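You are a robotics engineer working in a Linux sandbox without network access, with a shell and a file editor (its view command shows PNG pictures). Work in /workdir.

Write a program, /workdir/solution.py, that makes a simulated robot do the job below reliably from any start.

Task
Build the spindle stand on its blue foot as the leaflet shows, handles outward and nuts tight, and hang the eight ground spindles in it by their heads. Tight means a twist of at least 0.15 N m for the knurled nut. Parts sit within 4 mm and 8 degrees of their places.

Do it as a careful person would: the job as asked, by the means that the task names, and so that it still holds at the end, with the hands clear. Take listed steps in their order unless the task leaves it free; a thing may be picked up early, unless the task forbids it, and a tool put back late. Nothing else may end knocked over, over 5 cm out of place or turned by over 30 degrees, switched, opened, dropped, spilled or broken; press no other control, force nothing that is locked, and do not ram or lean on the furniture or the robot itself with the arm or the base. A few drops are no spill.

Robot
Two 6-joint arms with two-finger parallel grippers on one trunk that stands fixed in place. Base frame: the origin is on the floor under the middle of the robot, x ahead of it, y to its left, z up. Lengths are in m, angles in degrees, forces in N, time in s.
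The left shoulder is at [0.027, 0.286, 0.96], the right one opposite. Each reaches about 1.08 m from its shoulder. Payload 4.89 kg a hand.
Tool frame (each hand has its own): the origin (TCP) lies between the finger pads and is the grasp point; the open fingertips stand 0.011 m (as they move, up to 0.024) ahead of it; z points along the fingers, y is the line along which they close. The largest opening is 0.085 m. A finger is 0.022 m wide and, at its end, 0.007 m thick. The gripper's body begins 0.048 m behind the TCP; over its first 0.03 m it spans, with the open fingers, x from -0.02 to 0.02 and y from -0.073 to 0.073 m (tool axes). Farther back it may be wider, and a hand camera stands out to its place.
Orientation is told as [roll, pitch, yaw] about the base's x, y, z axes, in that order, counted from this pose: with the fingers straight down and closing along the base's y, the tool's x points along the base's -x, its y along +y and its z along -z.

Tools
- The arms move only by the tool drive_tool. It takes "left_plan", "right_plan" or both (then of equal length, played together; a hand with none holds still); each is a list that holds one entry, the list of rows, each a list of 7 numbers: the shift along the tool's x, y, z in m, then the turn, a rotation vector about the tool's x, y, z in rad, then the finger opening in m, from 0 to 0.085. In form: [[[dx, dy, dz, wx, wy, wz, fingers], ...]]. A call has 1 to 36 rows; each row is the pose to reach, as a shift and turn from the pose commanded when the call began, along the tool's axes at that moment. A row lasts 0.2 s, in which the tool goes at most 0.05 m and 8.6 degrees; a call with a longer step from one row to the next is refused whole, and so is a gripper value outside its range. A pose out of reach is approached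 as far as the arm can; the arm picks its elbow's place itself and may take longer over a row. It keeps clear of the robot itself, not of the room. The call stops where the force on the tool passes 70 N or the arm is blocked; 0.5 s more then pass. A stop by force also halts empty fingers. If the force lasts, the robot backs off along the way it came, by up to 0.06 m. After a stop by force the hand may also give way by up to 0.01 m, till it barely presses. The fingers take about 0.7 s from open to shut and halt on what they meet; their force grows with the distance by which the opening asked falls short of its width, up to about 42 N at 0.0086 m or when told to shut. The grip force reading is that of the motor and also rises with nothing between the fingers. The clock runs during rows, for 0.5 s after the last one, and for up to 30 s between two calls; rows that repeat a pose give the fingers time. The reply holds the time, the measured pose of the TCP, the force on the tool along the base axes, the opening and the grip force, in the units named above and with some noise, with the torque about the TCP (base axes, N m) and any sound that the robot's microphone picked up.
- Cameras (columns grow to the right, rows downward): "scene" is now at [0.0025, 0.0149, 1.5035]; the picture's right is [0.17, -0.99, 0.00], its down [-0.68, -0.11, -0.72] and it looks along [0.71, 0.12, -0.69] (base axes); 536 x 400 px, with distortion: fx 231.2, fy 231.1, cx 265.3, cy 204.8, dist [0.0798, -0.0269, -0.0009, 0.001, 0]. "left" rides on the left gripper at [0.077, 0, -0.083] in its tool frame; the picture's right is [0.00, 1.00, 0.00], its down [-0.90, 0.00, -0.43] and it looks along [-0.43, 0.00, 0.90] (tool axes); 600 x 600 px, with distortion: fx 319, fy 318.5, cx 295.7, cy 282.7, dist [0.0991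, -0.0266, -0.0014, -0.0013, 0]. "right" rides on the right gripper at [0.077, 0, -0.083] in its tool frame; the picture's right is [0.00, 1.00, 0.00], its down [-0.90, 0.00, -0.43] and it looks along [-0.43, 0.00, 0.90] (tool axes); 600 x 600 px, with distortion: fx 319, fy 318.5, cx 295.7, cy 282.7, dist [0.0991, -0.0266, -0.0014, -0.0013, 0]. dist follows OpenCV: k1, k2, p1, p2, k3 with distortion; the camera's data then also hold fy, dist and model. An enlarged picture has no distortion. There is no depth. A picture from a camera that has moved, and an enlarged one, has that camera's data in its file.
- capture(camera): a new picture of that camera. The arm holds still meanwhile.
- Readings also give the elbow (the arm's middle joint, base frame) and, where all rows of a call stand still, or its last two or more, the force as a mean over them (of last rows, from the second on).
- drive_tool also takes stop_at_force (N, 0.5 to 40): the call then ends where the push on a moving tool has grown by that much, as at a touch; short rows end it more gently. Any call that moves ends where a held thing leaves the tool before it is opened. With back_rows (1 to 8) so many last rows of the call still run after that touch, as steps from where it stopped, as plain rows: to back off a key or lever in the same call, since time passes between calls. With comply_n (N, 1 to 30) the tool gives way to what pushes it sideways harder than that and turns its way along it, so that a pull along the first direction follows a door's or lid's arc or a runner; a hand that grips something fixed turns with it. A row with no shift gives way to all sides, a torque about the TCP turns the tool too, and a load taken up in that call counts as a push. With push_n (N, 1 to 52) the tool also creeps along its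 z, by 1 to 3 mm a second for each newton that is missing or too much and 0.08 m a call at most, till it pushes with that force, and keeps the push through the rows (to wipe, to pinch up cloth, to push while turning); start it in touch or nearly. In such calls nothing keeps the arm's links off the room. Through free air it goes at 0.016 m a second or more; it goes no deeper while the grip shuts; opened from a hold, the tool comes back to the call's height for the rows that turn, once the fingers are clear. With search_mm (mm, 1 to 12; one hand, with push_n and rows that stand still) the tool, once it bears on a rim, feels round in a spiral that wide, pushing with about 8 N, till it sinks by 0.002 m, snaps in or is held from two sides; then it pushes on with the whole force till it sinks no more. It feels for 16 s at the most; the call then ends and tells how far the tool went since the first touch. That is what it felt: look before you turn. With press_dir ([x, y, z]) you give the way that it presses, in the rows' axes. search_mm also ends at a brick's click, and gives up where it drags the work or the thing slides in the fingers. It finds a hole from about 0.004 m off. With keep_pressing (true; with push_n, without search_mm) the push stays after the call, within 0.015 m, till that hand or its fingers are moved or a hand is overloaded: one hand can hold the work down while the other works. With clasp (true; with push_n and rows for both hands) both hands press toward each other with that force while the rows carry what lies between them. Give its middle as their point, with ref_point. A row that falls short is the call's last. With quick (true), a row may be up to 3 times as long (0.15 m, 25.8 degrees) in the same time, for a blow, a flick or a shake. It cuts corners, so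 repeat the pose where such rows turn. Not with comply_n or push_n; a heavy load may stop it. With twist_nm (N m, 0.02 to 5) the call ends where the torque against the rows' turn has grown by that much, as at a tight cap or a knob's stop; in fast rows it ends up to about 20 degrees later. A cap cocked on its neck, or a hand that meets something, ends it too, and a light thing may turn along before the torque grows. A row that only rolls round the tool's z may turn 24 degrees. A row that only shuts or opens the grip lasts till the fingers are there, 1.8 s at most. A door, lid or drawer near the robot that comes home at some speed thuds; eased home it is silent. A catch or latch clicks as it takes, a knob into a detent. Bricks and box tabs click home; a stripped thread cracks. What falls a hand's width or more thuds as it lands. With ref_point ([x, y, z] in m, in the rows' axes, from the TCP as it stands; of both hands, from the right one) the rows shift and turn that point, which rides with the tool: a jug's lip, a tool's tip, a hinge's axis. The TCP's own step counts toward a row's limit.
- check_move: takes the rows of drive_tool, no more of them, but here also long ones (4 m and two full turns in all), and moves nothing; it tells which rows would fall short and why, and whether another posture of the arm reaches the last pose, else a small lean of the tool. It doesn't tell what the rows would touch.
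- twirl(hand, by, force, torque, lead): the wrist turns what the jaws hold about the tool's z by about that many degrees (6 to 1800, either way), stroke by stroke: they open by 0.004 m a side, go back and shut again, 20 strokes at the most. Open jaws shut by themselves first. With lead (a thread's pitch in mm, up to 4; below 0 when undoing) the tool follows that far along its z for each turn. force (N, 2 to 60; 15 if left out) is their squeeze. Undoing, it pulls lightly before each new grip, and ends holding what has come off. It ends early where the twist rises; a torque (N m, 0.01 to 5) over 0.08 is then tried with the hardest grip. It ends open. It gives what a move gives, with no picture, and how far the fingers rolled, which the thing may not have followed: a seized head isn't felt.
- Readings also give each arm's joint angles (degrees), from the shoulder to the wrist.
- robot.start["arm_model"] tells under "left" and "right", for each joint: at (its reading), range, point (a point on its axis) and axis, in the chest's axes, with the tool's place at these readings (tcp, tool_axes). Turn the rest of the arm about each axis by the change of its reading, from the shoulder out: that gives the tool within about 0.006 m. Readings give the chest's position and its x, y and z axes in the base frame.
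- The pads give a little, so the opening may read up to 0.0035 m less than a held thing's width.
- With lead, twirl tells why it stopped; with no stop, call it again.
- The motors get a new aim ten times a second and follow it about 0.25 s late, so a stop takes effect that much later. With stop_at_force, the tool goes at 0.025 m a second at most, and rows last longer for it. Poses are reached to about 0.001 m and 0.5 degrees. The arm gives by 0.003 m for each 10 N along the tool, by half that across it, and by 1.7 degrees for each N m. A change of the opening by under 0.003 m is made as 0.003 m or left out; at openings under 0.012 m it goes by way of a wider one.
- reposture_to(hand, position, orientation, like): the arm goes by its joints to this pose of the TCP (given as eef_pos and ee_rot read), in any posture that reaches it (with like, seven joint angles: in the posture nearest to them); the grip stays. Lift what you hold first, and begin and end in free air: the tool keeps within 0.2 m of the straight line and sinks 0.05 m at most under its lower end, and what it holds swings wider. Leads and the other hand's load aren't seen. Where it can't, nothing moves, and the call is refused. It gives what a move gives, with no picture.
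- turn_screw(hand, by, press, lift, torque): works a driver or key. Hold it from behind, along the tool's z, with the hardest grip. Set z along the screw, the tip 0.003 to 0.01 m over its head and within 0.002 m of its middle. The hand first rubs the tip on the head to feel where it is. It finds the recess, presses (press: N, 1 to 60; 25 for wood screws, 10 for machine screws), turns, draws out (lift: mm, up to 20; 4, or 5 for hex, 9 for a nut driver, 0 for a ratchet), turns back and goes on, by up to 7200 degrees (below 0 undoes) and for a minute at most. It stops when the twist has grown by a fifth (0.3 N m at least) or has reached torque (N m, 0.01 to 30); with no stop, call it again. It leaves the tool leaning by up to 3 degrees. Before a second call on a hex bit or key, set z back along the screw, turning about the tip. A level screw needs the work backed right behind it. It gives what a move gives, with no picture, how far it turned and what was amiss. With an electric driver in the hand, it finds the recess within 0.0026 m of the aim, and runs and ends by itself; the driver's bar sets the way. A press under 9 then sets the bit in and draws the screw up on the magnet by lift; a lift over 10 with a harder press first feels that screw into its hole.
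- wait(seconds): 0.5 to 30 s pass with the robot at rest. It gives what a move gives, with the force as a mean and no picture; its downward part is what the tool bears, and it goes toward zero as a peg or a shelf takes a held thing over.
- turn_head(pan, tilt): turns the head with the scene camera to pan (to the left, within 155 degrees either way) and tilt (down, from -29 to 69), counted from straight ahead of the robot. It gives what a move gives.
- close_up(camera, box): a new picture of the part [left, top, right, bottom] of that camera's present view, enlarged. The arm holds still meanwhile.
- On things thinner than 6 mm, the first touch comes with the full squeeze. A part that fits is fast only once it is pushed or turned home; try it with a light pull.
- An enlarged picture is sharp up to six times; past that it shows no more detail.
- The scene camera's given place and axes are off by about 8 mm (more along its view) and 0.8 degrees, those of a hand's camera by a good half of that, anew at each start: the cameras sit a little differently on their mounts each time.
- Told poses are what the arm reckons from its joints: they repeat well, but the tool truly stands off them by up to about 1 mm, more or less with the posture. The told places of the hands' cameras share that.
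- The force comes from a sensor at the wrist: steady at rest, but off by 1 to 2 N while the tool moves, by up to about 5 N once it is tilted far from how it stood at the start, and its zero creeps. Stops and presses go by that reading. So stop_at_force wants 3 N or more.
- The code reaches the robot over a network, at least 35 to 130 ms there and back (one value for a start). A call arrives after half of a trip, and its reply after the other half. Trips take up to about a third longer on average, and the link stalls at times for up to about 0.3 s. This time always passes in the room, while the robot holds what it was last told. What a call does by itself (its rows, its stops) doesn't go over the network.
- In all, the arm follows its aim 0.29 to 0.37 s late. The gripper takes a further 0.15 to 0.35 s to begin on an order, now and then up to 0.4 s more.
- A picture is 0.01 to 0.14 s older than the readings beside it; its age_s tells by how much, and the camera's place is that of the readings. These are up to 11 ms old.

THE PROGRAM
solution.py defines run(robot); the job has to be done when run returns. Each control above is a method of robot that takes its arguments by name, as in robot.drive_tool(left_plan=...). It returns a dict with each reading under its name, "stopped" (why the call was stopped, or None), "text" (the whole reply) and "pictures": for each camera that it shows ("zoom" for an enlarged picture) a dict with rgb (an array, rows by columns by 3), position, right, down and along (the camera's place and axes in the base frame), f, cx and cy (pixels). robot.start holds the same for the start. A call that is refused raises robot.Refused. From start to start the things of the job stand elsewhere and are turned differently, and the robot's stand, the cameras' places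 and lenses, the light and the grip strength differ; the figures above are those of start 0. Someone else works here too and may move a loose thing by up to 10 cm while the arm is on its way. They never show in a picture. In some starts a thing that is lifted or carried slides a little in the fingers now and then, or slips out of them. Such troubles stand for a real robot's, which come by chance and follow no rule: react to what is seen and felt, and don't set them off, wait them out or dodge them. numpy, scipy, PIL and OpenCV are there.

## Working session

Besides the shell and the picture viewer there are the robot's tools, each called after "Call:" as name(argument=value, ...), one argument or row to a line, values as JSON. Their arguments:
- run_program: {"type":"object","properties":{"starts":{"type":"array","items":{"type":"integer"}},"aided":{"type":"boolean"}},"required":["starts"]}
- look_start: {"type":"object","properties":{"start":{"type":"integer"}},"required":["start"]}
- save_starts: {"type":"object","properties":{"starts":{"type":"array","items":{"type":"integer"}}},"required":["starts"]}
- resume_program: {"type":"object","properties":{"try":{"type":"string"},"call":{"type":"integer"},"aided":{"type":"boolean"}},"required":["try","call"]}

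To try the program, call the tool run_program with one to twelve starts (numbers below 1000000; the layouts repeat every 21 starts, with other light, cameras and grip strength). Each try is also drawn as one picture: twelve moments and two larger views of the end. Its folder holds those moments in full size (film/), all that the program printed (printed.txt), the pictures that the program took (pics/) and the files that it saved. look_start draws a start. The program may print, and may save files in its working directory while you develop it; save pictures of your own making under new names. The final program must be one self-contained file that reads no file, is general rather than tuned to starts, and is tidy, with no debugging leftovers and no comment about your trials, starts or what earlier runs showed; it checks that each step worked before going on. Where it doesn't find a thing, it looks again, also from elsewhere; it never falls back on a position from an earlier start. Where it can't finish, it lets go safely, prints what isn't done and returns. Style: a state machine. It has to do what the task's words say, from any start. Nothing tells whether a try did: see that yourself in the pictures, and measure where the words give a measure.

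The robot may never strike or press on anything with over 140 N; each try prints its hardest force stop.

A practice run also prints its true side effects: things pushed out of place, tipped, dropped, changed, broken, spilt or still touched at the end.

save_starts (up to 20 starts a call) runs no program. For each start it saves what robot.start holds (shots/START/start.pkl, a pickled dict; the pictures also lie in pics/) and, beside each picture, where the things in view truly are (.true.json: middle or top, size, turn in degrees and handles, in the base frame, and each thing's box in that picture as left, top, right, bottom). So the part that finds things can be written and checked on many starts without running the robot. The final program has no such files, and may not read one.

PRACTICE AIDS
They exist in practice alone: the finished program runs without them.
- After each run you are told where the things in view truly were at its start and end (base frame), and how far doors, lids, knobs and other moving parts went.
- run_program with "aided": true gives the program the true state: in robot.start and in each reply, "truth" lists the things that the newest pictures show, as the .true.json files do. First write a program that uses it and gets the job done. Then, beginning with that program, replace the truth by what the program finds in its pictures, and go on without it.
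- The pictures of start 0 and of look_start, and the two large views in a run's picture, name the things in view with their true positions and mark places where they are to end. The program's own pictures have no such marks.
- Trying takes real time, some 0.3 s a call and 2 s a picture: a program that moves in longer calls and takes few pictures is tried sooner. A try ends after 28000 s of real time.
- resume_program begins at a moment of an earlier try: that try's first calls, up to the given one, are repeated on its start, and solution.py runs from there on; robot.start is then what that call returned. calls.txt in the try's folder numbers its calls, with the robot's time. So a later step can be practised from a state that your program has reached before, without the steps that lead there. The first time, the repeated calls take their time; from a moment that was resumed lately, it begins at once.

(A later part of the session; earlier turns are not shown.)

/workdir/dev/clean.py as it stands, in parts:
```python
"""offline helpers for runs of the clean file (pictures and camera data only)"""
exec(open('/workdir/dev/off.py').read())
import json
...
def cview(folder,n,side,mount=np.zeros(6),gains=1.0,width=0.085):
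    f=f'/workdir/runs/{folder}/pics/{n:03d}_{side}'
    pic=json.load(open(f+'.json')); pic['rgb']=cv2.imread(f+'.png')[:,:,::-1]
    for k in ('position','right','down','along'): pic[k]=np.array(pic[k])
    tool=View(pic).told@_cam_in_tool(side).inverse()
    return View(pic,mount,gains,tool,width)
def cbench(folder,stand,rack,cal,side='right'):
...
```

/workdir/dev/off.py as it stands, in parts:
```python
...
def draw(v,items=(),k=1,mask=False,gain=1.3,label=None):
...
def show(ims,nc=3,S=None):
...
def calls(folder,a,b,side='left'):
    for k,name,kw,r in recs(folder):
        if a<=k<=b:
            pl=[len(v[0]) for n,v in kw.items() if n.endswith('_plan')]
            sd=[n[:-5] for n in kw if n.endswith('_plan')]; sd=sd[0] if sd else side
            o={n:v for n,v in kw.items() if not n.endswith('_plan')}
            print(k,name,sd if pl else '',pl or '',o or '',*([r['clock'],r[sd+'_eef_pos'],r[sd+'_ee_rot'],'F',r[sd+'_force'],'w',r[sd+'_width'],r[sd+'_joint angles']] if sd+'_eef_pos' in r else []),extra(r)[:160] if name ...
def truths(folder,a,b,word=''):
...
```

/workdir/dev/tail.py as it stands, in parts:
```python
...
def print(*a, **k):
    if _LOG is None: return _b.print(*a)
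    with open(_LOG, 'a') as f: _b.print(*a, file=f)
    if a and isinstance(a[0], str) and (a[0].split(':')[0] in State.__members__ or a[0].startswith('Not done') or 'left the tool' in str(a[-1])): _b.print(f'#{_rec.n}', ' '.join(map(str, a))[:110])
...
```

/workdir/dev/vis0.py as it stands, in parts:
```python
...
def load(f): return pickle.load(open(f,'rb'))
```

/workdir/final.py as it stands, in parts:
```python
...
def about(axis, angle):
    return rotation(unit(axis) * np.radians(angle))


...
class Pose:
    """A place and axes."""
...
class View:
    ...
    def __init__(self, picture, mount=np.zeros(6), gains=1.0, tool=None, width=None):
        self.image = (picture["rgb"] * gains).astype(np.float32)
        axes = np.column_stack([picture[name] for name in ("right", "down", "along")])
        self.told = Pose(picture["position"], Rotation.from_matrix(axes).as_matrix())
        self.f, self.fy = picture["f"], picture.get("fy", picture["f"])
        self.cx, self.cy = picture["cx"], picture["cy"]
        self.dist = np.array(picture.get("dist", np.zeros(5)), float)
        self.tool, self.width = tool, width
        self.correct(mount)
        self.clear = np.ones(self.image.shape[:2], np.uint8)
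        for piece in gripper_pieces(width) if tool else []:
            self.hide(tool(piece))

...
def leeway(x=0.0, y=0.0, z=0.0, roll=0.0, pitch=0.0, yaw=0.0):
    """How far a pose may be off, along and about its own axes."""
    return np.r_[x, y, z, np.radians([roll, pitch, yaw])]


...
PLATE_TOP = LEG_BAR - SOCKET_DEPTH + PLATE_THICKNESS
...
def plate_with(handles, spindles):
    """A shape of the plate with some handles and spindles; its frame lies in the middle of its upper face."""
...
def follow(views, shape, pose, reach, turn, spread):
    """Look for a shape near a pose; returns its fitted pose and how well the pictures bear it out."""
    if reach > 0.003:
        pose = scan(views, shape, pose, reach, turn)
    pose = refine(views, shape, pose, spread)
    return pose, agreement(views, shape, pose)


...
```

```bash
cd /workdir && sed -n 285,590p runs/064_start472/calls.txt | awk '{printf "%s:%s:%s  ", $1,$2,substr($4,1,5)} NR%10==0{print ""}'; ls runs/064_start472/pics | grep png | awk -F_ '$1>280 && $1<600' | tr '\n' ' '
```

```text
285:439.9:check  286:444.5:drive  287:444.5:close  288:445.1:check  289:449.2:drive  290:449.4:check  291:454.5:drive  292:454.6:close  293:455.9:drive  294:458.1:drive  
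295:459.5:drive  296:461.0:drive  297:461.2:check  298:463.9:drive  299:464.3:check  300:468.6:drive  301:468.7:check  302:471.2:drive  303:471.2:captu  304:471.3:close  
305:472.7:drive  306:473.8:drive  307:475.0:drive  308:476.1:drive  309:478.1:drive  310:544.5:twirl  311:609.8:twirl  312:645.0:twirl  313:646.4:drive  314:647.7:drive  
315:647.7:captu  316:647.8:close  317:649.2:drive  318:651.2:drive  319:652.5:drive  320:655.0:drive  321:656.4:drive  322:657.7:drive  323:657.8:check  324:660.9:drive  
325:661.0:check  326:663.9:drive  327:664.0:captu  328:664.2:check  329:668.3:drive  330:668.3:close  331:668.5:check  332:673.2:drive  333:673.3:close  334:673.7:check  
335:678.4:drive  336:678.5:close  337:683.1:drive  338:683.2:close  339:685.4:drive  340:686.9:drive  341:688.7:drive  342:689.6:check  343:695.1:drive  344:695.2:check  
345:697.5:drive  346:699.1:drive  347:700.7:drive  348:702.0:drive  349:703.8:drive  350:703.9:check  351:711.0:drive  352:711.1:close  353:711.2:check  354:716.0:drive  
355:716.0:close  356:716.5:check  357:721.2:drive  358:721.2:close  359:721.8:check  360:725.7:drive  361:725.9:check  362:731.4:drive  363:731.5:close  364:740.3:drive  
365:740.4:check  366:744.7:drive  367:744.8:check  368:747.3:drive  369:747.4:captu  370:747.5:check  371:750.1:drive  372:750.2:check  373:753.3:drive  374:753.4:captu  
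375:755.4:drive  376:755.5:close  377:757.5:drive  378:757.6:close  379:757.9:check  380:760.9:drive  381:761.0:check  382:763.9:drive  383:763.9:captu  384:764.1:check  
385:767.9:drive  386:767.9:close  387:768.1:check  388:772.9:drive  389:772.9:close  390:773.3:check  391:778.1:drive  392:778.1:close  393:778.6:check  394:782.4:drive  
395:782.5:check  396:788.3:drive  397:788.3:close  398:789.5:drive  399:790.7:drive  400:791.8:drive  401:793.0:drive  402:795.1:drive  403:796.5:drive  404:798.0:drive  
405:798.4:check  406:803.3:drive  407:805.1:drive  408:805.1:captu  409:805.2:close  410:806.5:drive  411:807.7:drive  412:808.8:drive  413:810.0:drive  414:812.0:drive  
415:878.2:twirl  416:943.8:twirl  417:979.2:twirl  418:980.5:drive  419:981.8:drive  420:981.9:captu  421:982.0:close  422:983.4:drive  423:984.6:drive  424:986.5:drive  
425:987.8:drive  426:992.4:drive  427:993.5:drive  428:994.8:drive  429:994.9:check  430:999.1:drive  431:999.2:check  432:1002.1:drive  433:1002.1:captu  434:1002.3:check  
435:1006.5:drive  436:1006.5:close  437:1006.7:check  438:1011.4:drive  439:1011.5:close  440:1012.0:check  441:1016.8:drive  442:1016.8:close  443:1017.3:check  444:1020.7:drive  
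445:1020.8:check  446:1026.8:drive  447:1026.8:close  448:1028.2:drive  449:1029.3:drive  450:1031.5:drive  451:1033.0:drive  452:1034.6:drive  453:1034.7:check  454:1037.2:drive  
455:1037.6:check  456:1041.9:drive  457:1042.0:check  458:1044.5:drive  459:1044.6:captu  460:1047.8:drive  461:1048.0:check  462:1052.3:drive  463:1052.5:check  464:1056.8:drive  
465:1056.8:captu  466:1057.3:check  467:1061.6:drive  468:1061.9:check  469:1066.3:drive  470:1068.0:drive  471:1068.0:captu  472:1071.2:drive  473:1071.7:check  474:1078.3:drive  
475:1081.8:drive  476:1083.2:drive  477:1084.9:drive  478:1092.9:drive  479:1093.0:check  480:1097.7:drive  481:1097.8:check  482:1100.4:drive  483:1100.4:captu  484:1100.6:check  
485:1103.3:drive  486:1103.4:check  487:1106.5:drive  488:1106.6:captu  489:1108.6:drive  490:1108.7:close  491:1110.7:drive  492:1110.7:close  493:1111.0:check  494:1113.9:drive  
495:1114.0:check  496:1117.0:drive  497:1117.0:captu  498:1117.2:check  499:1120.9:drive  500:1121.0:close  501:1121.1:check  502:1125.8:drive  503:1125.9:close  504:1126.3:check  
505:1131.0:drive  506:1131.0:close  507:1131.5:check  508:1134.9:drive  509:1135.0:check  510:1141.0:drive  511:1141.0:close  512:1142.4:drive  513:1143.6:drive  514:1145.7:drive  
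515:1147.2:drive  516:1148.8:drive  517:1148.9:check  518:1151.5:drive  519:1151.8:check  520:1156.2:drive  521:1156.2:check  522:1158.7:drive  523:1158.8:captu  524:1162.0:drive  
525:1162.2:check  526:1166.6:drive  527:1166.7:check  528:1171.0:drive  529:1171.1:captu  530:1171.5:check  531:1175.9:drive  532:1176.2:check  533:1180.5:drive  534:1182.2:drive  
535:1182.3:captu  536:1182.4:close  537:1183.7:drive  538:1185.8:drive  539:1253.9:twirl  540:1319.2:twirl  541:1354.7:twirl  542:1356.0:drive  543:1356.1:check  544:1358.4:drive  
545:1358.4:captu  546:1358.5:close  547:1360.0:drive  548:1361.9:drive  549:1363.4:drive  550:1373.2:drive  551:1374.5:drive  552:1375.9:drive  553:1376.0:check  554:1379.1:drive  
555:1379.2:check  556:1382.1:drive  557:1382.2:captu  558:1382.4:check  559:1386.3:drive  560:1386.4:close  561:1386.5:check  562:1391.3:drive  563:1391.3:close  564:1391.7:check  
565:1396.5:drive  566:1396.5:close  567:1397.0:check  568:1400.3:drive  569:1400.5:check  570:1407.0:drive  571:1407.1:close  572:1408.5:drive  573:1410.6:drive  574:1412.0:drive  
575:1413.5:drive  576:1413.7:check  577:1416.7:drive  578:1417.0:check  579:1421.3:drive  580:1423.1:drive  581:1423.1:captu  582:1423.2:close  583:1424.6:drive  584:1425.7:drive  
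585:1427.7:drive  586:1495.5:twirl  587:1560.3:twirl  588:1595.9:twirl  589:1597.2:drive  590:1598.6:drive  281_left.png 284_left.png 287_left.png 290_left.png 293_left.png 302_left.png 310_left.png 317_right.png 320_zoom.png 323_zoom.png 327_zoom.png 332_zoom.png 344_left.png 345_zoom.png 359_left.png 360_zoom.png 371_right.png 374_zoom.png 377_zoom.png 380_zoom.png 383_zoom.png 397_zoom.png 400_zoom.png 404_zoom.png 409_zoom.png 415_right.png 420_left.png 422_zoom.png 424_zoom.png 430_right.png 433_zoom.png 436_zoom.png 439_zoom.png 444_zoom.png 456_left.png 457_zoom.png 470_left.png 471_zoom.png 484_right.png 487_zoom.png 490_zoom.png 493_zoom.png 498_zoom.png 510_left.png 517_right.png 523_left.png 535_right.png 541_left.png 543_zoom.png 545_zoom.png 550_right.png 553_zoom.png 556_zoom.png 559_zoom.png 564_zoom.png 576_left.png 583_right.png 589_left.png 590_zoom.png 
```

```bash
cd /workdir && cat > dev/v472.py <<'E'
exec(open('dev/off.py').read())
import json
f='runs/064_start472/pics/'
names=sorted([n for n in os.listdir(f) if n.endswith('.png')],key=lambda s:int(s.split('_')[0]))
calls=[l.split() for l in open('runs/064_start472/calls.txt')]
print(len(names), sum(c[3] in('capture','close_up') for c in calls))
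ims=[]
for n in names:
    k=int(n.split('_')[0])
    if 240<k<600 and 'left' in n:
        j=json.load(open(f+n[:-4]+'.json')); print(n,np.round(j['position'],3),np.round(j['along'],2))
        im=np.ascontiguousarray(cv2.imread(f+n)[::-1,::-1,::-1]); im=np.clip(im*1.4,0,255).astype(np.uint8); cv2.putText(im,n,(8,40),0,1.3,(255,255,255),3); ims.append(im)
show(ims,5,380)
E
python3 dev/v472.py
```

```text
176 173
258_left.png [0.537 0.461 1.11 ] [ 0.43  0.03 -0.9 ]
261_left.png [0.489 0.584 0.974] [ 0.65 -0.41 -0.64]
264_left.png [0.572 0.492 1.023] [ 0.43  0.05 -0.9 ]
268_left.png [0.675 0.556 0.885] [-0.28 -0.33 -0.9 ]
275_left.png [0.6   0.035 1.016] [ 0.42  0.05 -0.9 ]
281_left.png [0.599 0.033 1.037] [ 0.42  0.07 -0.91]
284_left.png [0.537 0.46  1.11 ] [ 0.43  0.04 -0.9 ]
287_left.png [0.553 0.485 0.973] [ 0.55 -0.55 -0.63]
290_left.png [0.613 0.375 1.023] [ 0.43 -0.03 -0.9 ]
293_left.png [0.63  0.363 0.903] [ 0.18  0.03 -0.98]
302_left.png [0.695 0.24  1.034] [-0.18 -0.03 -0.98]
310_left.png [0.698 0.239 1.056] [-0.2  -0.03 -0.98]
344_left.png [0.623 0.261 1.028] [ 0.41 -0.12 -0.9 ]
359_left.png [0.624 0.263 1.04 ] [ 0.41 -0.12 -0.9 ]
420_left.png [0.6   0.167 1.154] [ 0.39 -0.18 -0.9 ]
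456_left.png [0.658 0.09  1.029] [ 0.38 -0.21 -0.9 ]
470_left.png [0.658 0.09  1.04 ] [ 0.38 -0.21 -0.9 ]
510_left.png [0.528 0.253 1.028] [ 0.41 -0.15 -0.9 ]
523_left.png [0.526 0.251 1.029] [ 0.4  -0.15 -0.9 ]
541_left.png [0.601 0.167 1.155] [ 0.39 -0.18 -0.9 ]
576_left.png [0.528 0.253 1.03 ] [ 0.4  -0.14 -0.9 ]
589_left.png [0.527 0.252 1.029] [ 0.4  -0.15 -0.9 ]
```

View /workdir/pics/m.png

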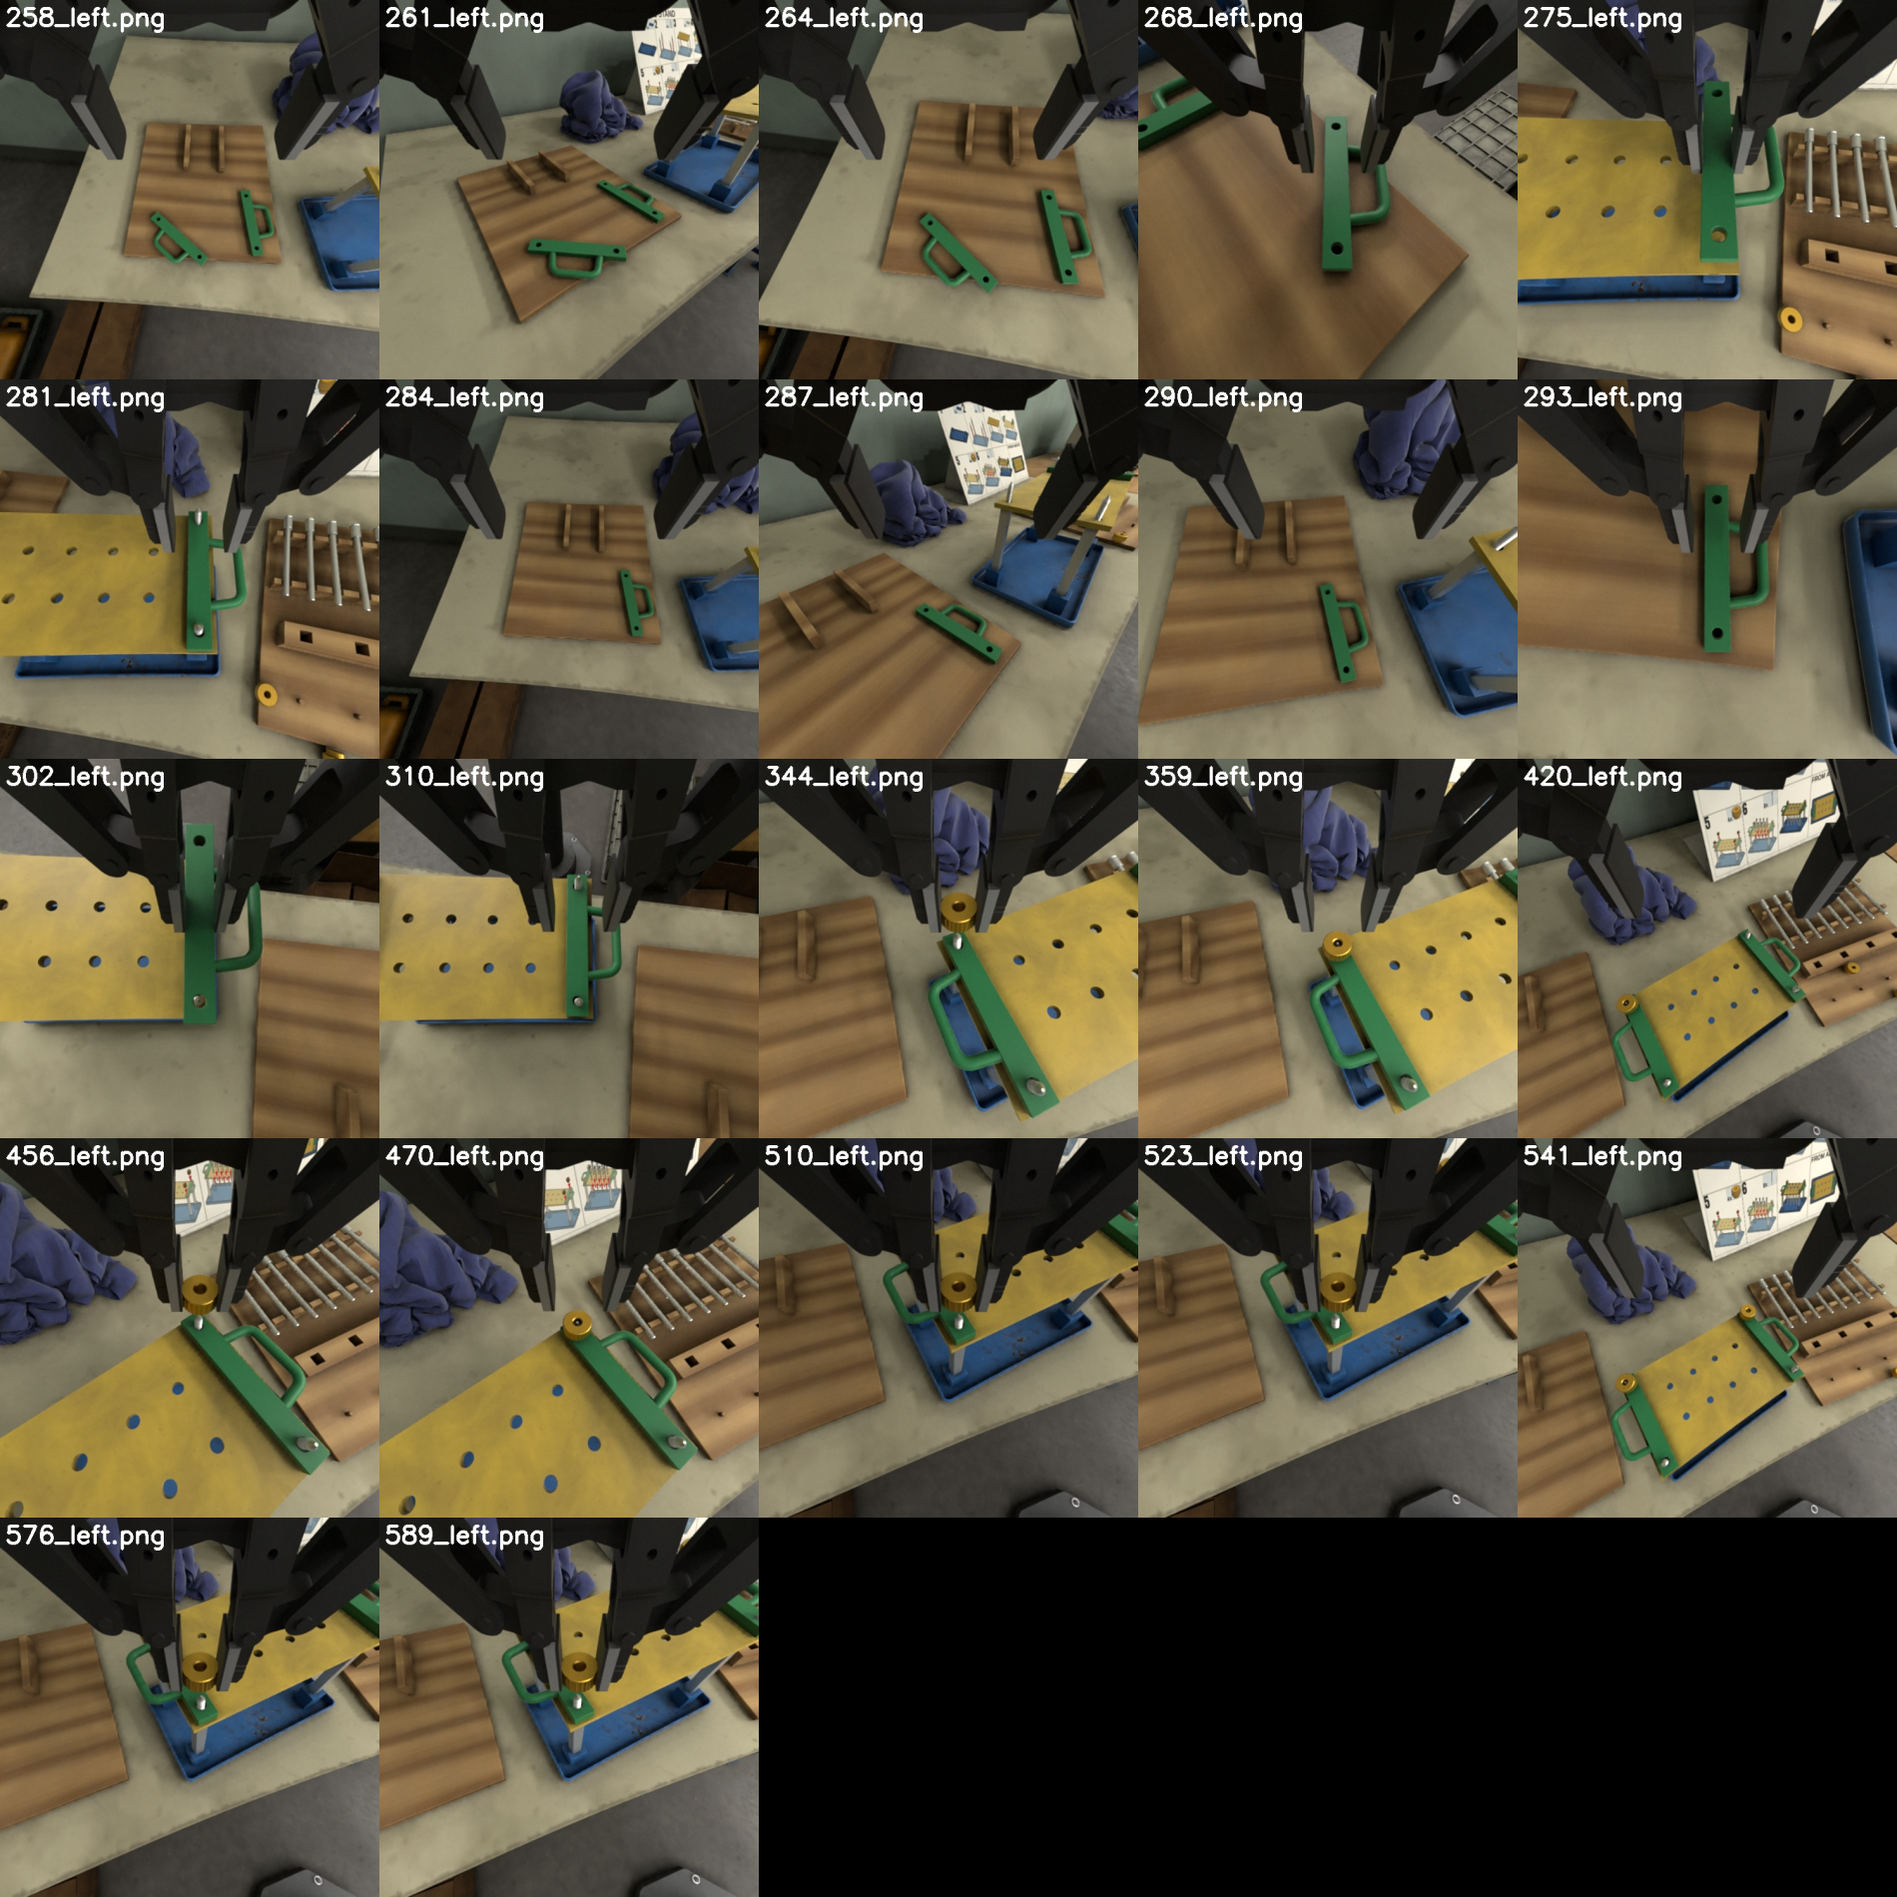

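```bash
cd /workdir && grep -n "^def follow" -A32 solution.py; grep -n "^def plate_with" -A28 solution.py; grep -n "^def refine" -A45 solution.py; grep -n "^def support\|^def agreement\|^def share" -A25 solution.py; grep -n "follow_plate" solution.py; grep -n "^class View" -A95 solution.py
```

```text
948:def follow(views, shape, pose, reach, turn, spread):
949-    """Look for a shape near a pose; returns its fitted pose and how well the pictures bear it out."""
950-    if reach > 0.003:
951-        pose = scan(views, shape, pose, reach, turn)
952-    pose = refine(views, shape, pose, spread)
953-    return pose, agreement(views, shape, pose)
954-
955-
956-def close_fit(view, shape, pose, spread):
957-    """Measure a part from close by; where it does not show at its pose, a clear fit a little way off counts."""
958-    there, beside = (follow([view], shape, pose, reach, 0, spread) for reach in (0, 0.006))
959-    return beside if there[1] < 0.55 and beside[1] > 0.65 else there
960-
961-
962-def best_fit(views, shape, guesses, spread):
963-    """The best of the fits of a shape that begin at some rough poses, and how well the pictures bear it out."""
964-    best = (None, 0.0)
965-    for guess in guesses:
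966-        if guess is not None and best[1] < 0.8:
967-            pose = refine(views, shape, guess, spread, (0.0035, 0.002, 0.0012, 0.0008))
968-            best = max(best, (pose, agreement(views, shape, pose)), key=lambda fit: fit[1])
969-    return best
970-
971-
972-def calibrate(views, poses, shape):
973-    """A camera's mount, from views of one thing that was fitted in each alone; and the misfit left."""
974-    traces, models = [], []
975-    for view, pose in zip(views, poses):
976-        models.append(seen_from(view, shape, pose))
977-        traces.append(Trace(view, models[-1].placed(pose), 0.0008, 1))
978-    start = Pose(poses[0].p, about(Z, poses[0].yaw))
979-
980-    def misses(x):
907:def plate_with(handles, spindles):
908-    """A shape of the plate with some handles and spindles; its frame lies in the middle of its upper face."""
909-    def shape(eye):
910-        parts = [slab_side(eye, 0.064 * out, 0.08 * X, out, PLATE_THICKNESS) for out in (Y, -Y)]
911-        parts += [slab_side(eye, 0.086 * end * X + BAR_HEIGHT * Z, 0.035 * Y, -end * X, BAR_HEIGHT) if end in handles
912-                  else slab_side(eye, 0.108 * end * X, 0.05 * Y, end * X, PLATE_THICKNESS) for end in HANDLE_ENDS]
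913-        parts += [circle(hole + (SPINDLE_LENGTH - SHANK) * Z, 0.0015, 6, 1) if k in spindles else circle(hole, 0.0045, 12)
914-                  for k, hole in enumerate(HOLES)]
915-        return joined(parts)
916-    return shape
917-
918-
919-def plate_shape(eye):
920-    return joined([*(circle(hole, 0.0045, 12) for hole in HOLES), *(circle(corner, 0.00375, 10) for corner in CORNERS),
921-                   rectangle(np.zeros(3), 0.108, 0.064, 10)])
922-
923-
924-def handle_shape(eye):
925-    """A handle's frame lies in the middle of its bar's upper face, x toward the loop."""
926-    loop = Pose([0.0335, 0, -0.005], about(X, 90))
927-    return joined([circle(0.05 * Y, 0.0038, 16), circle(-0.05 * Y, 0.0038, 16),
928-                   segment([-0.009, -0.062, 0], [-0.009, 0.062, 0], -X, 14),
929-                   segment([0.009, -0.062, 0], [0.009, 0.062, 0], X, 14),
930-                   *(segment([-0.009, y, 0], [0.009, y, 0], y * Y, 4) for y in (-0.062, 0.062)),
931-                   rod_outline(loop.inverse()(eye), 0.004, -0.02, 0.02, 6).placed(loop)])
932-
933-
934-def rod_points(length):
935-    return np.linspace(0, length, 9)[:, None] * Z
356:def refine(views, shape, pose, spread, reaches=(0.002, 0.0012, 0.0008)):
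357-    """Fit a shape's edges to the pictures, starting from a pose that is off by about `spread`."""
358-    x = np.zeros(6)
359-    for stage, reach in enumerate(reaches):
360-        now = displaced(pose, x)
361-        models = [seen_from(view, shape, now) for view in views]
362-        traces = [Trace(view, model.placed(now), reach, 3 if stage else 1) for view, model in zip(views, models)]
363-        x = robust_solve(lambda x: np.concatenate([trace.misses(displaced(pose, x)(model.points))
364-                                                   for trace, model in zip(traces, models)]), x, spread)
365-    return displaced(pose, x)
366-
367-
368-def scan(views, shape, pose, reach, turn=0.0, depth=0.0, step=0.0015, axes=(X, Y, Z)):
369-    """The best place for a shape on a grid: shifted along two of its axes, turned about the third
370-    and moved by up to `depth` along the first view's line of sight."""
371-    def grid(limit, pitch):
372-        return np.arange(-round(limit / pitch), round(limit / pitch) + 1) * pitch
373-
374-    first, second, third = (pose.R @ axis for axis in axes)
375-    runs = [grid(limit, step) for limit in np.broadcast_to(reach, 2)]
376-    shifts = (runs[0][:, None, None] * first + runs[1][None, :, None] * second).reshape(-1, 3)
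377-    models = [seen_from(view, shape, pose) for view in views]
378-    images = [view.smooth(0.45 * step * view.pixels_per_metre(pose.p)) for view in views]
379-    arm = max(np.linalg.norm(np.cross(models[0].points, axes[2]), axis=1).max(), step)
380-    best = (-1.0, pose)
381-    for angle, nearer in product(grid(np.radians(turn), step / arm), grid(depth, 3 * step)):
382-        trial, score = pose.turned(third * angle).shifted(nearer * unit(views[0].pose.p - pose.p)), 0.0
383-        for view, model, image in zip(views, models, images):
384-            edges = model.placed(trial)
385-            places = edges.points + shifts[:, None]
386-            before, after = (view.project(places + k * 0.7 * step * edges.across) for k in (-1, 1))
387-            a, b = sample(image, before), sample(image, after)
388-            strength = np.clip(contrast(a, b, edges.sign, (a + b).mean(-1, keepdims=True) / 2), 0, 0.35)
389-            score = score + np.where(view.shows(before) & view.shows(after), strength, 0.04).mean(1)
390-        if score.max() > best[0]:
391-            best = (score.max(), trial.shifted(shifts[score.argmax()]))
392-    return best[1]
393-
394-
395-# ---------------------------------------------------------------- fitting outlines
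396-
397-
398-def all_directions(count):
399-    """Directions spread evenly over the sphere, from straight up to straight down."""
400-    height = 1 - (2 * np.arange(count) + 1) / count
401-    turn = np.arange(count) * np.pi * (3 - np.sqrt(5))
345:def agreement(views, shape, pose, within=0.0005):
346-    """The share of a shape's visible edge points that the pictures bear out."""
347-    hits = total = count = 0
348-    for view in views:
349-        edges = seen_from(view, shape, pose).placed(pose)
350-        trace = Trace(view, edges, 2 * within, 3)
351-        near = np.abs(trace.misses(edges.points)) < max(within, 0.7 / trace.scale)
352-        hits, total, count = hits + (near & trace.visible).sum(), total + trace.visible.sum(), count + len(near)
353-    return hits / max(total, 0.3 * count)
354-
355-
356-def refine(views, shape, pose, spread, reaches=(0.002, 0.0012, 0.0008)):
357-    """Fit a shape's edges to the pictures, starting from a pose that is off by about `spread`."""
358-    x = np.zeros(6)
359-    for stage, reach in enumerate(reaches):
360-        now = displaced(pose, x)
361-        models = [seen_from(view, shape, now) for view in views]
362-        traces = [Trace(view, model.placed(now), reach, 3 if stage else 1) for view, model in zip(views, models)]
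363-        x = robust_solve(lambda x: np.concatenate([trace.misses(displaced(pose, x)(model.points))
364-                                                   for trace, model in zip(traces, models)]), x, spread)
365-    return displaced(pose, x)
366-
367-
368-def scan(views, shape, pose, reach, turn=0.0, depth=0.0, step=0.0015, axes=(X, Y, Z)):
369-    """The best place for a shape on a grid: shifted along two of its axes, turned about the third
370-    and moved by up to `depth` along the first view's line of sight."""
1290:    def follow_plate(self, view, reach=0.006):
2247:        bench.follow_plate(view)
2606:        bench.follow_plate(arm.look())
2625:    bench.follow_plate(arm.look())
126:class View:
127-    """A picture with its camera's geometry; `mount` corrects its told pose and `gains` its colours."""
128-
129-    def __init__(self, picture, mount=np.zeros(6), gains=1.0, tool=None, width=None):
130-        self.image = (picture["rgb"] * gains).astype(np.float32)
131-        axes = np.column_stack([picture[name] for name in ("right", "down", "along")])
132-        self.told = Pose(picture["position"], Rotation.from_matrix(axes).as_matrix())
133-        self.f, self.fy = picture["f"], picture.get("fy", picture["f"])
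134-        self.cx, self.cy = picture["cx"], picture["cy"]
135-        self.dist = np.array(picture.get("dist", np.zeros(5)), float)
136-        self.tool, self.width = tool, width
137-        self.correct(mount)
138-        self.clear = np.ones(self.image.shape[:2], np.uint8)
139-        for piece in gripper_pieces(width) if tool else []:
140-            self.hide(tool(piece))
141-
142-    def correct(self, mount, shift=0.0):
143-        self.pose = (self.told @ Pose(mount[:3], rotation(mount[3:]))).shifted(shift)
144-
145-    def project(self, points):
146-        d = (np.asarray(points) - self.pose.p) @ self.pose.R
147-        depth = np.maximum(d[..., 2], 1e-3)
148-        x, y = d[..., 0] / depth, d[..., 1] / depth
149-        k1, k2, p1, p2, k3 = self.dist
150-        r = np.minimum(x * x + y * y, 2.0)
151-        gain = 1 + r * (k1 + r * (k2 + r * k3))
152-        return np.stack([self.cx + self.f * (x * gain + 2 * p1 * x * y + p2 * (r + 2 * x * x)),
153-                         self.cy + self.fy * (y * gain + p1 * (r + 2 * y * y) + 2 * p2 * x * y)], -1)
154-
155-    def ray(self, pixel):
156-        matrix = np.array([[self.f, 0, self.cx], [0, self.fy, self.cy], [0, 0, 1]])
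157-        flat = cv2.undistortPointsIter(np.array(pixel, float).reshape(-1, 1, 2), matrix, self.dist,
158-                                       None, None, (3, 30, 1e-9)).reshape(-1, 2)
159-        return (np.c_[flat, np.ones(len(flat))] @ self.pose.R.T).reshape(np.shape(pixel)[:-1] + (3,))
160-
161-    def at_height(self, pixel, z):
162-        ray = self.ray(pixel)
163-        return self.pose.p + ray * (z - self.pose.p[2]) / ray[..., 2:]
164-
165-    def pixels_per_metre(self, point):
166-        return self.f / max((point - self.pose.p) @ self.pose.R[:, 2], 0.03)
167-
168-    def covered(self, points):
169-        """The part of the picture that the convex body with these corners covers."""
170-        pixels = np.clip(self.project(points), -2e4, 2e4).astype(np.int32)
171-        return cv2.fillConvexPoly(np.zeros_like(self.clear), cv2.convexHull(pixels), 1) > 0
172-
173-    def hide(self, points):
174-        self.clear = self.clear * ~self.covered(points)
175-
176-    def shows(self, pixels):
177-        return sample(self.clear, pixels, cv2.INTER_NEAREST) > 0
178-
179-    def smooth(self, sigma):
180-        return cv2.GaussianBlur(self.image, (0, 0), max(float(sigma), 0.6))
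181-
182-
183-def gripper_pieces(width):
184-    """Corner points of convex pieces that enclose the gripper, in the tool's frame."""
185-    lead, half = fingertip_lead(width), width / 2
186-
187-    def slab(outline, depth):
188-        return np.array([[x, y, z] for y, z in outline for x in (-depth, depth)])
189-
190-    pieces = [slab([(y, z) for y in (-0.043, 0.043) for z in (-0.06, -0.085)], 0.033)]
191-    for side in (np.array([1, 1, 1]), np.array([1, -1, 1])):
192-        pad = [(half - 0.0003, lead + 0.001), (half + 0.009, lead + 0.001),
193-               (half - 0.0003, lead - 0.039), (half + 0.012, lead - 0.039)]
194-        back = [(half + 0.004, lead - 0.025), (half + 0.016, lead - 0.025), (half + 0.004, lead - 0.05),
195-                (half + 0.033, lead - 0.046), (half + 0.031, lead - 0.058)]
196-        link = [(half + 0.001, lead - 0.039), (half + 0.014, lead - 0.037), (0.005, -0.07), (0.02, -0.08)]
197-        knuckle = [(half + 0.03, lead - 0.044), (half + 0.01, lead - 0.05), (0.069, -0.07), (0.03, -0.085)]
198-        pieces += [slab(outline, depth) * side for outline, depth in
199-                   ((pad, 0.012), (back, 0.012), (link, 0.021), (knuckle, 0.012))]
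200-    return pieces
201-
202-
203-def sample(image, pixels, how=cv2.INTER_LINEAR):
204-    """The image's values at an array of pixels; 0 outside."""
205-    flat = np.reshape(pixels, (-1, 2)).astype(np.float32)
206-    padded = np.vstack([flat, np.zeros((-len(flat) % 1024, 2), np.float32)]).reshape(-1, 1024, 2)
207-    values = cv2.remap(image, padded, None, how, borderMode=cv2.BORDER_CONSTANT)
208-    return values.reshape((-1,) + image.shape[2:])[:len(flat)].reshape(np.shape(pixels)[:-1] + image.shape[2:])
209-
210-
211-# ---------------------------------------------------------------- fitting edges
212-
213-
214-class Edges:
215-    """Points on a part's edges, each with the edge's direction and a direction across it.
216-
217-    `sign` is 1 where the picture grows brighter in the across direction, 0 where any change counts.
218-    """
219-
220-    def __init__(self, points, along, across, sign=0):
221-        self.points = np.reshape(points, (-1, 3))
```

```bash
cd /workdir && cat dev/off.py | head -60; ls runs/064_start472/pics | grep png | sort -n | head -40 | tr '\n' ' '; sed -n 2962,3000p solution.py
```

```text
"""offline helpers: exec the sources, load recorded views"""
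import glob,sys,time
exec(''.join(open(f).read() for f in sorted(glob.glob('/workdir/src/*.py')))+open('/workdir/dev/tail.py').read())
_cache={}
def recs(folder):
    if folder not in _cache: _cache[folder]=records(folder)
    return _cache[folder]
def view(folder,n,mount=np.zeros(6),side=None):
    acc={}
    for k,name,kw,r in recs(folder):
        acc.update(r)
        if k==n and r.get('pictures'):
            side=side or kw.get('camera'); r=with_pics(folder,acc)
            pic=r['pictures'].get('zoom') or r['pictures'][side]
            if side=='scene': v=View(pic)
            else:
                tool=Pose(r[side+'_eef_pos'],Rotation.from_euler('xyz',r[side+'_ee_rot'],degrees=True).as_matrix()@FINGERS_DOWN)
                v=View(pic,mount,1.0,tool,r[side+'_width'])
            v.reply=r; return v
def oldview(f,mount=np.zeros(6),side='left'):
    pic,r,_=pickle.load(open(f'/workdir/runs/{f}.pkl','rb'))
    tool=Pose(r[side+'_eef_pos'],Rotation.from_euler('xyz',r[side+'_ee_rot'],degrees=True).as_matrix()@FINGERS_DOWN)
    return View(pic,mount,1.0,tool,r[side+'_width'])
def draw(v,items=(),k=1,mask=False,gain=1.3,label=None):
    im=np.clip(v.image*gain,0,255).astype(np.uint8)
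    if mask: im[cv2.morphologyEx(v.clear,cv2.MORPH_GRADIENT,np.ones((2,2),np.uint8))>0]=(0,255,255)
    im=cv2.resize(im,None,fx=k,fy=k,interpolation=cv2.INTER_CUBIC)
    for j,it in enumerate(items):
        P=seen_from(v,it[0],it[1]).placed(it[1]).points if isinstance(it,tuple) else np.reshape(it,(-1,3))
        for u in np.clip(v.project(P),-1e3,1e4): cv2.circle(im,(int(round(((u[0]+.5)*k-.5)*16)),int(round(((u[1]+.5)*k-.5)*16))),16,[(255,0,0),(0,255,0),(255,0,255)][j%3],-1,cv2.LINE_AA,4)
    im=np.ascontiguousarray(im[::-1,::-1])
    if label: cv2.putText(im,str(label),(4,16),0,0.5,(255,255,255),1)
    return im
def show(ims,nc=3,S=None):
    S=S or max(max(i.shape[:2]) for i in ims); a=[]
    for im in ims:
        if im.ndim==2: im=np.dstack([im]*3)
        im=np.clip(im,0,255).astype(np.uint8); k=S/max(im.shape[:2])
        if k!=1: im=cv2.resize(im,None,fx=k,fy=k,interpolation=cv2.INTER_AREA if k<1 else cv2.INTER_CUBIC)
        c=np.zeros((S,S,3),np.uint8); c[:im.shape[0],:im.shape[1]]=im[:S,:S]; a.append(c)
    while len(a)%nc: a.append(np.zeros((S,S,3),np.uint8))
    cv2.imwrite('/workdir/pics/m.png',np.vstack([np.hstack(a[i:i+nc]) for i in range(0,len(a),nc)])[:,:,::-1])
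M0=np.r_[np.array([-2.8112,3.3612,-6.7835])/1000,np.radians([0.3903,0.1759,0.4389])]
def crop(v,items,point,half=30,k=6,gain=1.5):
    im=draw(v,items,k=k,gain=gain); u=v.project(point); x,y=(im.shape[1]-u[0]*k,im.shape[0]-u[1]*k)
    return im[max(0,int(y-half*k)):int(y+half*k),max(0,int(x-half*k)):int(x+half*k)]
def calls(folder,a,b,side='left'):
    for k,name,kw,r in recs(folder):
        if a<=k<=b:
            pl=[len(v[0]) for n,v in kw.items() if n.endswith('_plan')]
            sd=[n[:-5] for n in kw if n.endswith('_plan')]; sd=sd[0] if sd else side
            o={n:v for n,v in kw.items() if not n.endswith('_plan')}
            print(k,name,sd if pl else '',pl or '',o or '',*([r['clock'],r[sd+'_eef_pos'],r[sd+'_ee_rot'],'F',r[sd+'_force'],'w',r[sd+'_width'],r[sd+'_joint angles']] if sd+'_eef_pos' in r else []),extra(r)[:160] if name!='close_up' else '')
def truths(folder,a,b,word=''):
    for k,name,kw,r in recs(folder):
        if a<=k<=b and r.get('truth') and r.get('pictures'):
            print(k,[(t['name'].split()[-1],t['centre'],t['yaw'],t['tilt']) for t in r['truth'] if word in t['name']])
class FakeRobot:
    Refused=Exception
    def __init__(s,folder): s.start=with_pics(folder,recs(folder)[0][3])
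000_left.png 000_right.png 000_scene.png 005_left.png 012_right.png 018_left.png 022_left.png 026_left.png 030_left.png 033_left.png 037_left.png 041_left.png 044_left.png 048_left.png 051_left.png 063_left.png 069_right.png 073_right.png 077_right.png 081_right.png 084_right.png 088_right.png 094_left.png 097_left.png 103_left.png 107_left.png 109_left.png 116_zoom.png 119_zoom.png 122_zoom.png 129_left.png 133_left.png 142_left.png 145_left.png 147_left.png 154_zoom.png 162_left.png 165_left.png 171_left.png 175_left.png             State.PASS_SPINDLE: ("right", SHANK_WIDTH), State.HANG_SPINDLE: ("left", HEAD_WIDTH)}


class Job:
    """Each state is a method that does one step, checks it, and returns the next state."""

    def __init__(self, bench):
        self.bench = bench
        self.state = State.SURVEY
        self.failures, self.turnings = [], 0
        self.least_lacking = np.inf
        self.foot_placed = self.right_calibrated = self.legs_found = False
        self.held = self.end = self.nut = None

    def run(self):
        while self.state is not State.END:
            try:
                self.state = getattr(self, self.state.name.lower())()
            except Exception as setback:
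                print(f"{self.state.name}: {setback}")
                self.state = self.after_setback()

    def after_setback(self):
        if self.state in (State.GIVE_UP, State.FINISH):
            return State.END
        self.failures.append(self.failures[-1] if self.state is State.RECOVER else self.state)
        self.turnings = 0
        return State.RECOVER if len(self.failures) <= MOST_SETBACKS else State.GIVE_UP

    def left_to_do(self):
        """The steps in the leaflet's order, each with its first state and how many parts it still lacks."""
        bench = self.bench
        return [(State.PLACE_FOOT, "foot", int(not self.foot_placed)),
                (State.FETCH_LEG, "leg", len(CORNERS) - len(bench.legs_in)),
                (State.FETCH_PLATE, "plate", int(not bench.plate_on)),
                (State.FETCH_HANDLE, "handle", len(HANDLE_ENDS) - len(bench.handles_on)),
                (State.TIGHTEN_NUT, "tightening", len(bench.nuts_on) - len(bench.nuts_tight)),
                (State.FIND_NUTS, "nut", len(CORNERS) - len(bench.nuts_on)),
                (State.FETCH_SPINDLE, "spindle", len(HOLES) - len(bench.spindles_in))]
```

```bash
cd /workdir && cat > dev/s472.py <<'E'
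exec(open('dev/clean.py').read())
F='064_start472'
b=cbench(F,Pose([0.755,0.131,0.764],about(Z,-87)),Pose([0.72,-0.18,0.75],about(Z,-93)),[33,37,41,44,48,51],side='left')
a=b.left
stand=Pose([0.663,0.138,b.stand.p[2]],about(Z,-82))
shape=plate_with([1,-1],[])
ims=[]
for n,w in ((420,0.085),(541,0.085),(510,0.022),(523,0.022),(576,0.022),(589,0.022)):
    v=cview(F,n,'left',a.mount,a.gains,w)
    if w>0.05:
        p,s=follow([v],shape,stand@Pose(PLATE_TOP*Z),0.012,3,leeway(0.002,0.002,yaw=1)); stand=p@Pose(-PLATE_TOP*Z); print(n,p.p,p.yaw,s); ims.append(draw(v,[(shape,p)],k=1.5)); continue
    g=stand@Pose(PLATE_TOP*Z)
    for reach in (0.006,0):
        p,s=follow([v],shape,g,reach,1,leeway(0.002,0.002,yaw=0.4)); print(n,reach,np.round((p.p-g.p)*1000,2),round(p.yaw-g.yaw,2),s)
    ims.append(draw(v,[(shape,p)],k=1.5,mask=True))
show(ims[:4],2,900)
E
python3 dev/s472.py
```

```text
#0 foot [0.7521 0.1276 0.7746] -87.4185 0.7924 0.9188
#0 foot [0.7524 0.1271 0.7734] -87.5379 0.8674 0.9562
#0 foot [0.7527 0.1261 0.7758] -87.5333 0.7021 0.9362
#0 foot [0.7538 0.1271 0.7749] -87.5168 0.9422 0.975
#0 foot [0.7539 0.1267 0.7752] -87.505 0.9678 0.875
#0 foot [0.7551 0.1269 0.7756] -87.4802 0.4097 0.975
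cal [ 0.0045 -0.0008  0.002   0.0033  0.0022 -0.0033] [0.9744 1.     0.9992] [0.755  0.1318 0.7726] -87.28905356998757 0.00038553312152069777
420 [0.6628 0.1387 0.8786] -82.18363115525776 0.75
541 [0.6628 0.1386 0.8786] -82.15032055282397 0.7430555555555556
510 0.006 [ 0.13 -0.45  0.  ] -0.84 0.30092592592592593
510 0 [ 0.16 -0.28  0.  ] -0.03 0.48611111111111116
523 0.006 [-0.05  0.1   0.  ] -0.84 0.30092592592592593
523 0 [ 0.17 -0.13  0.  ] 0.01 0.5092592592592593
576 0.006 [ 0.04 -0.22  0.  ] -0.8 0.3703703703703704
576 0 [ 0.15 -0.39  0.  ] -0.04 0.5092592592592593
589 0.006 [ 0.16 -0.34  0.  ] -0.81 0.39351851851851855
589 0 [ 0.24 -0.5   0.  ] -0.05 0.5324074074074074
```

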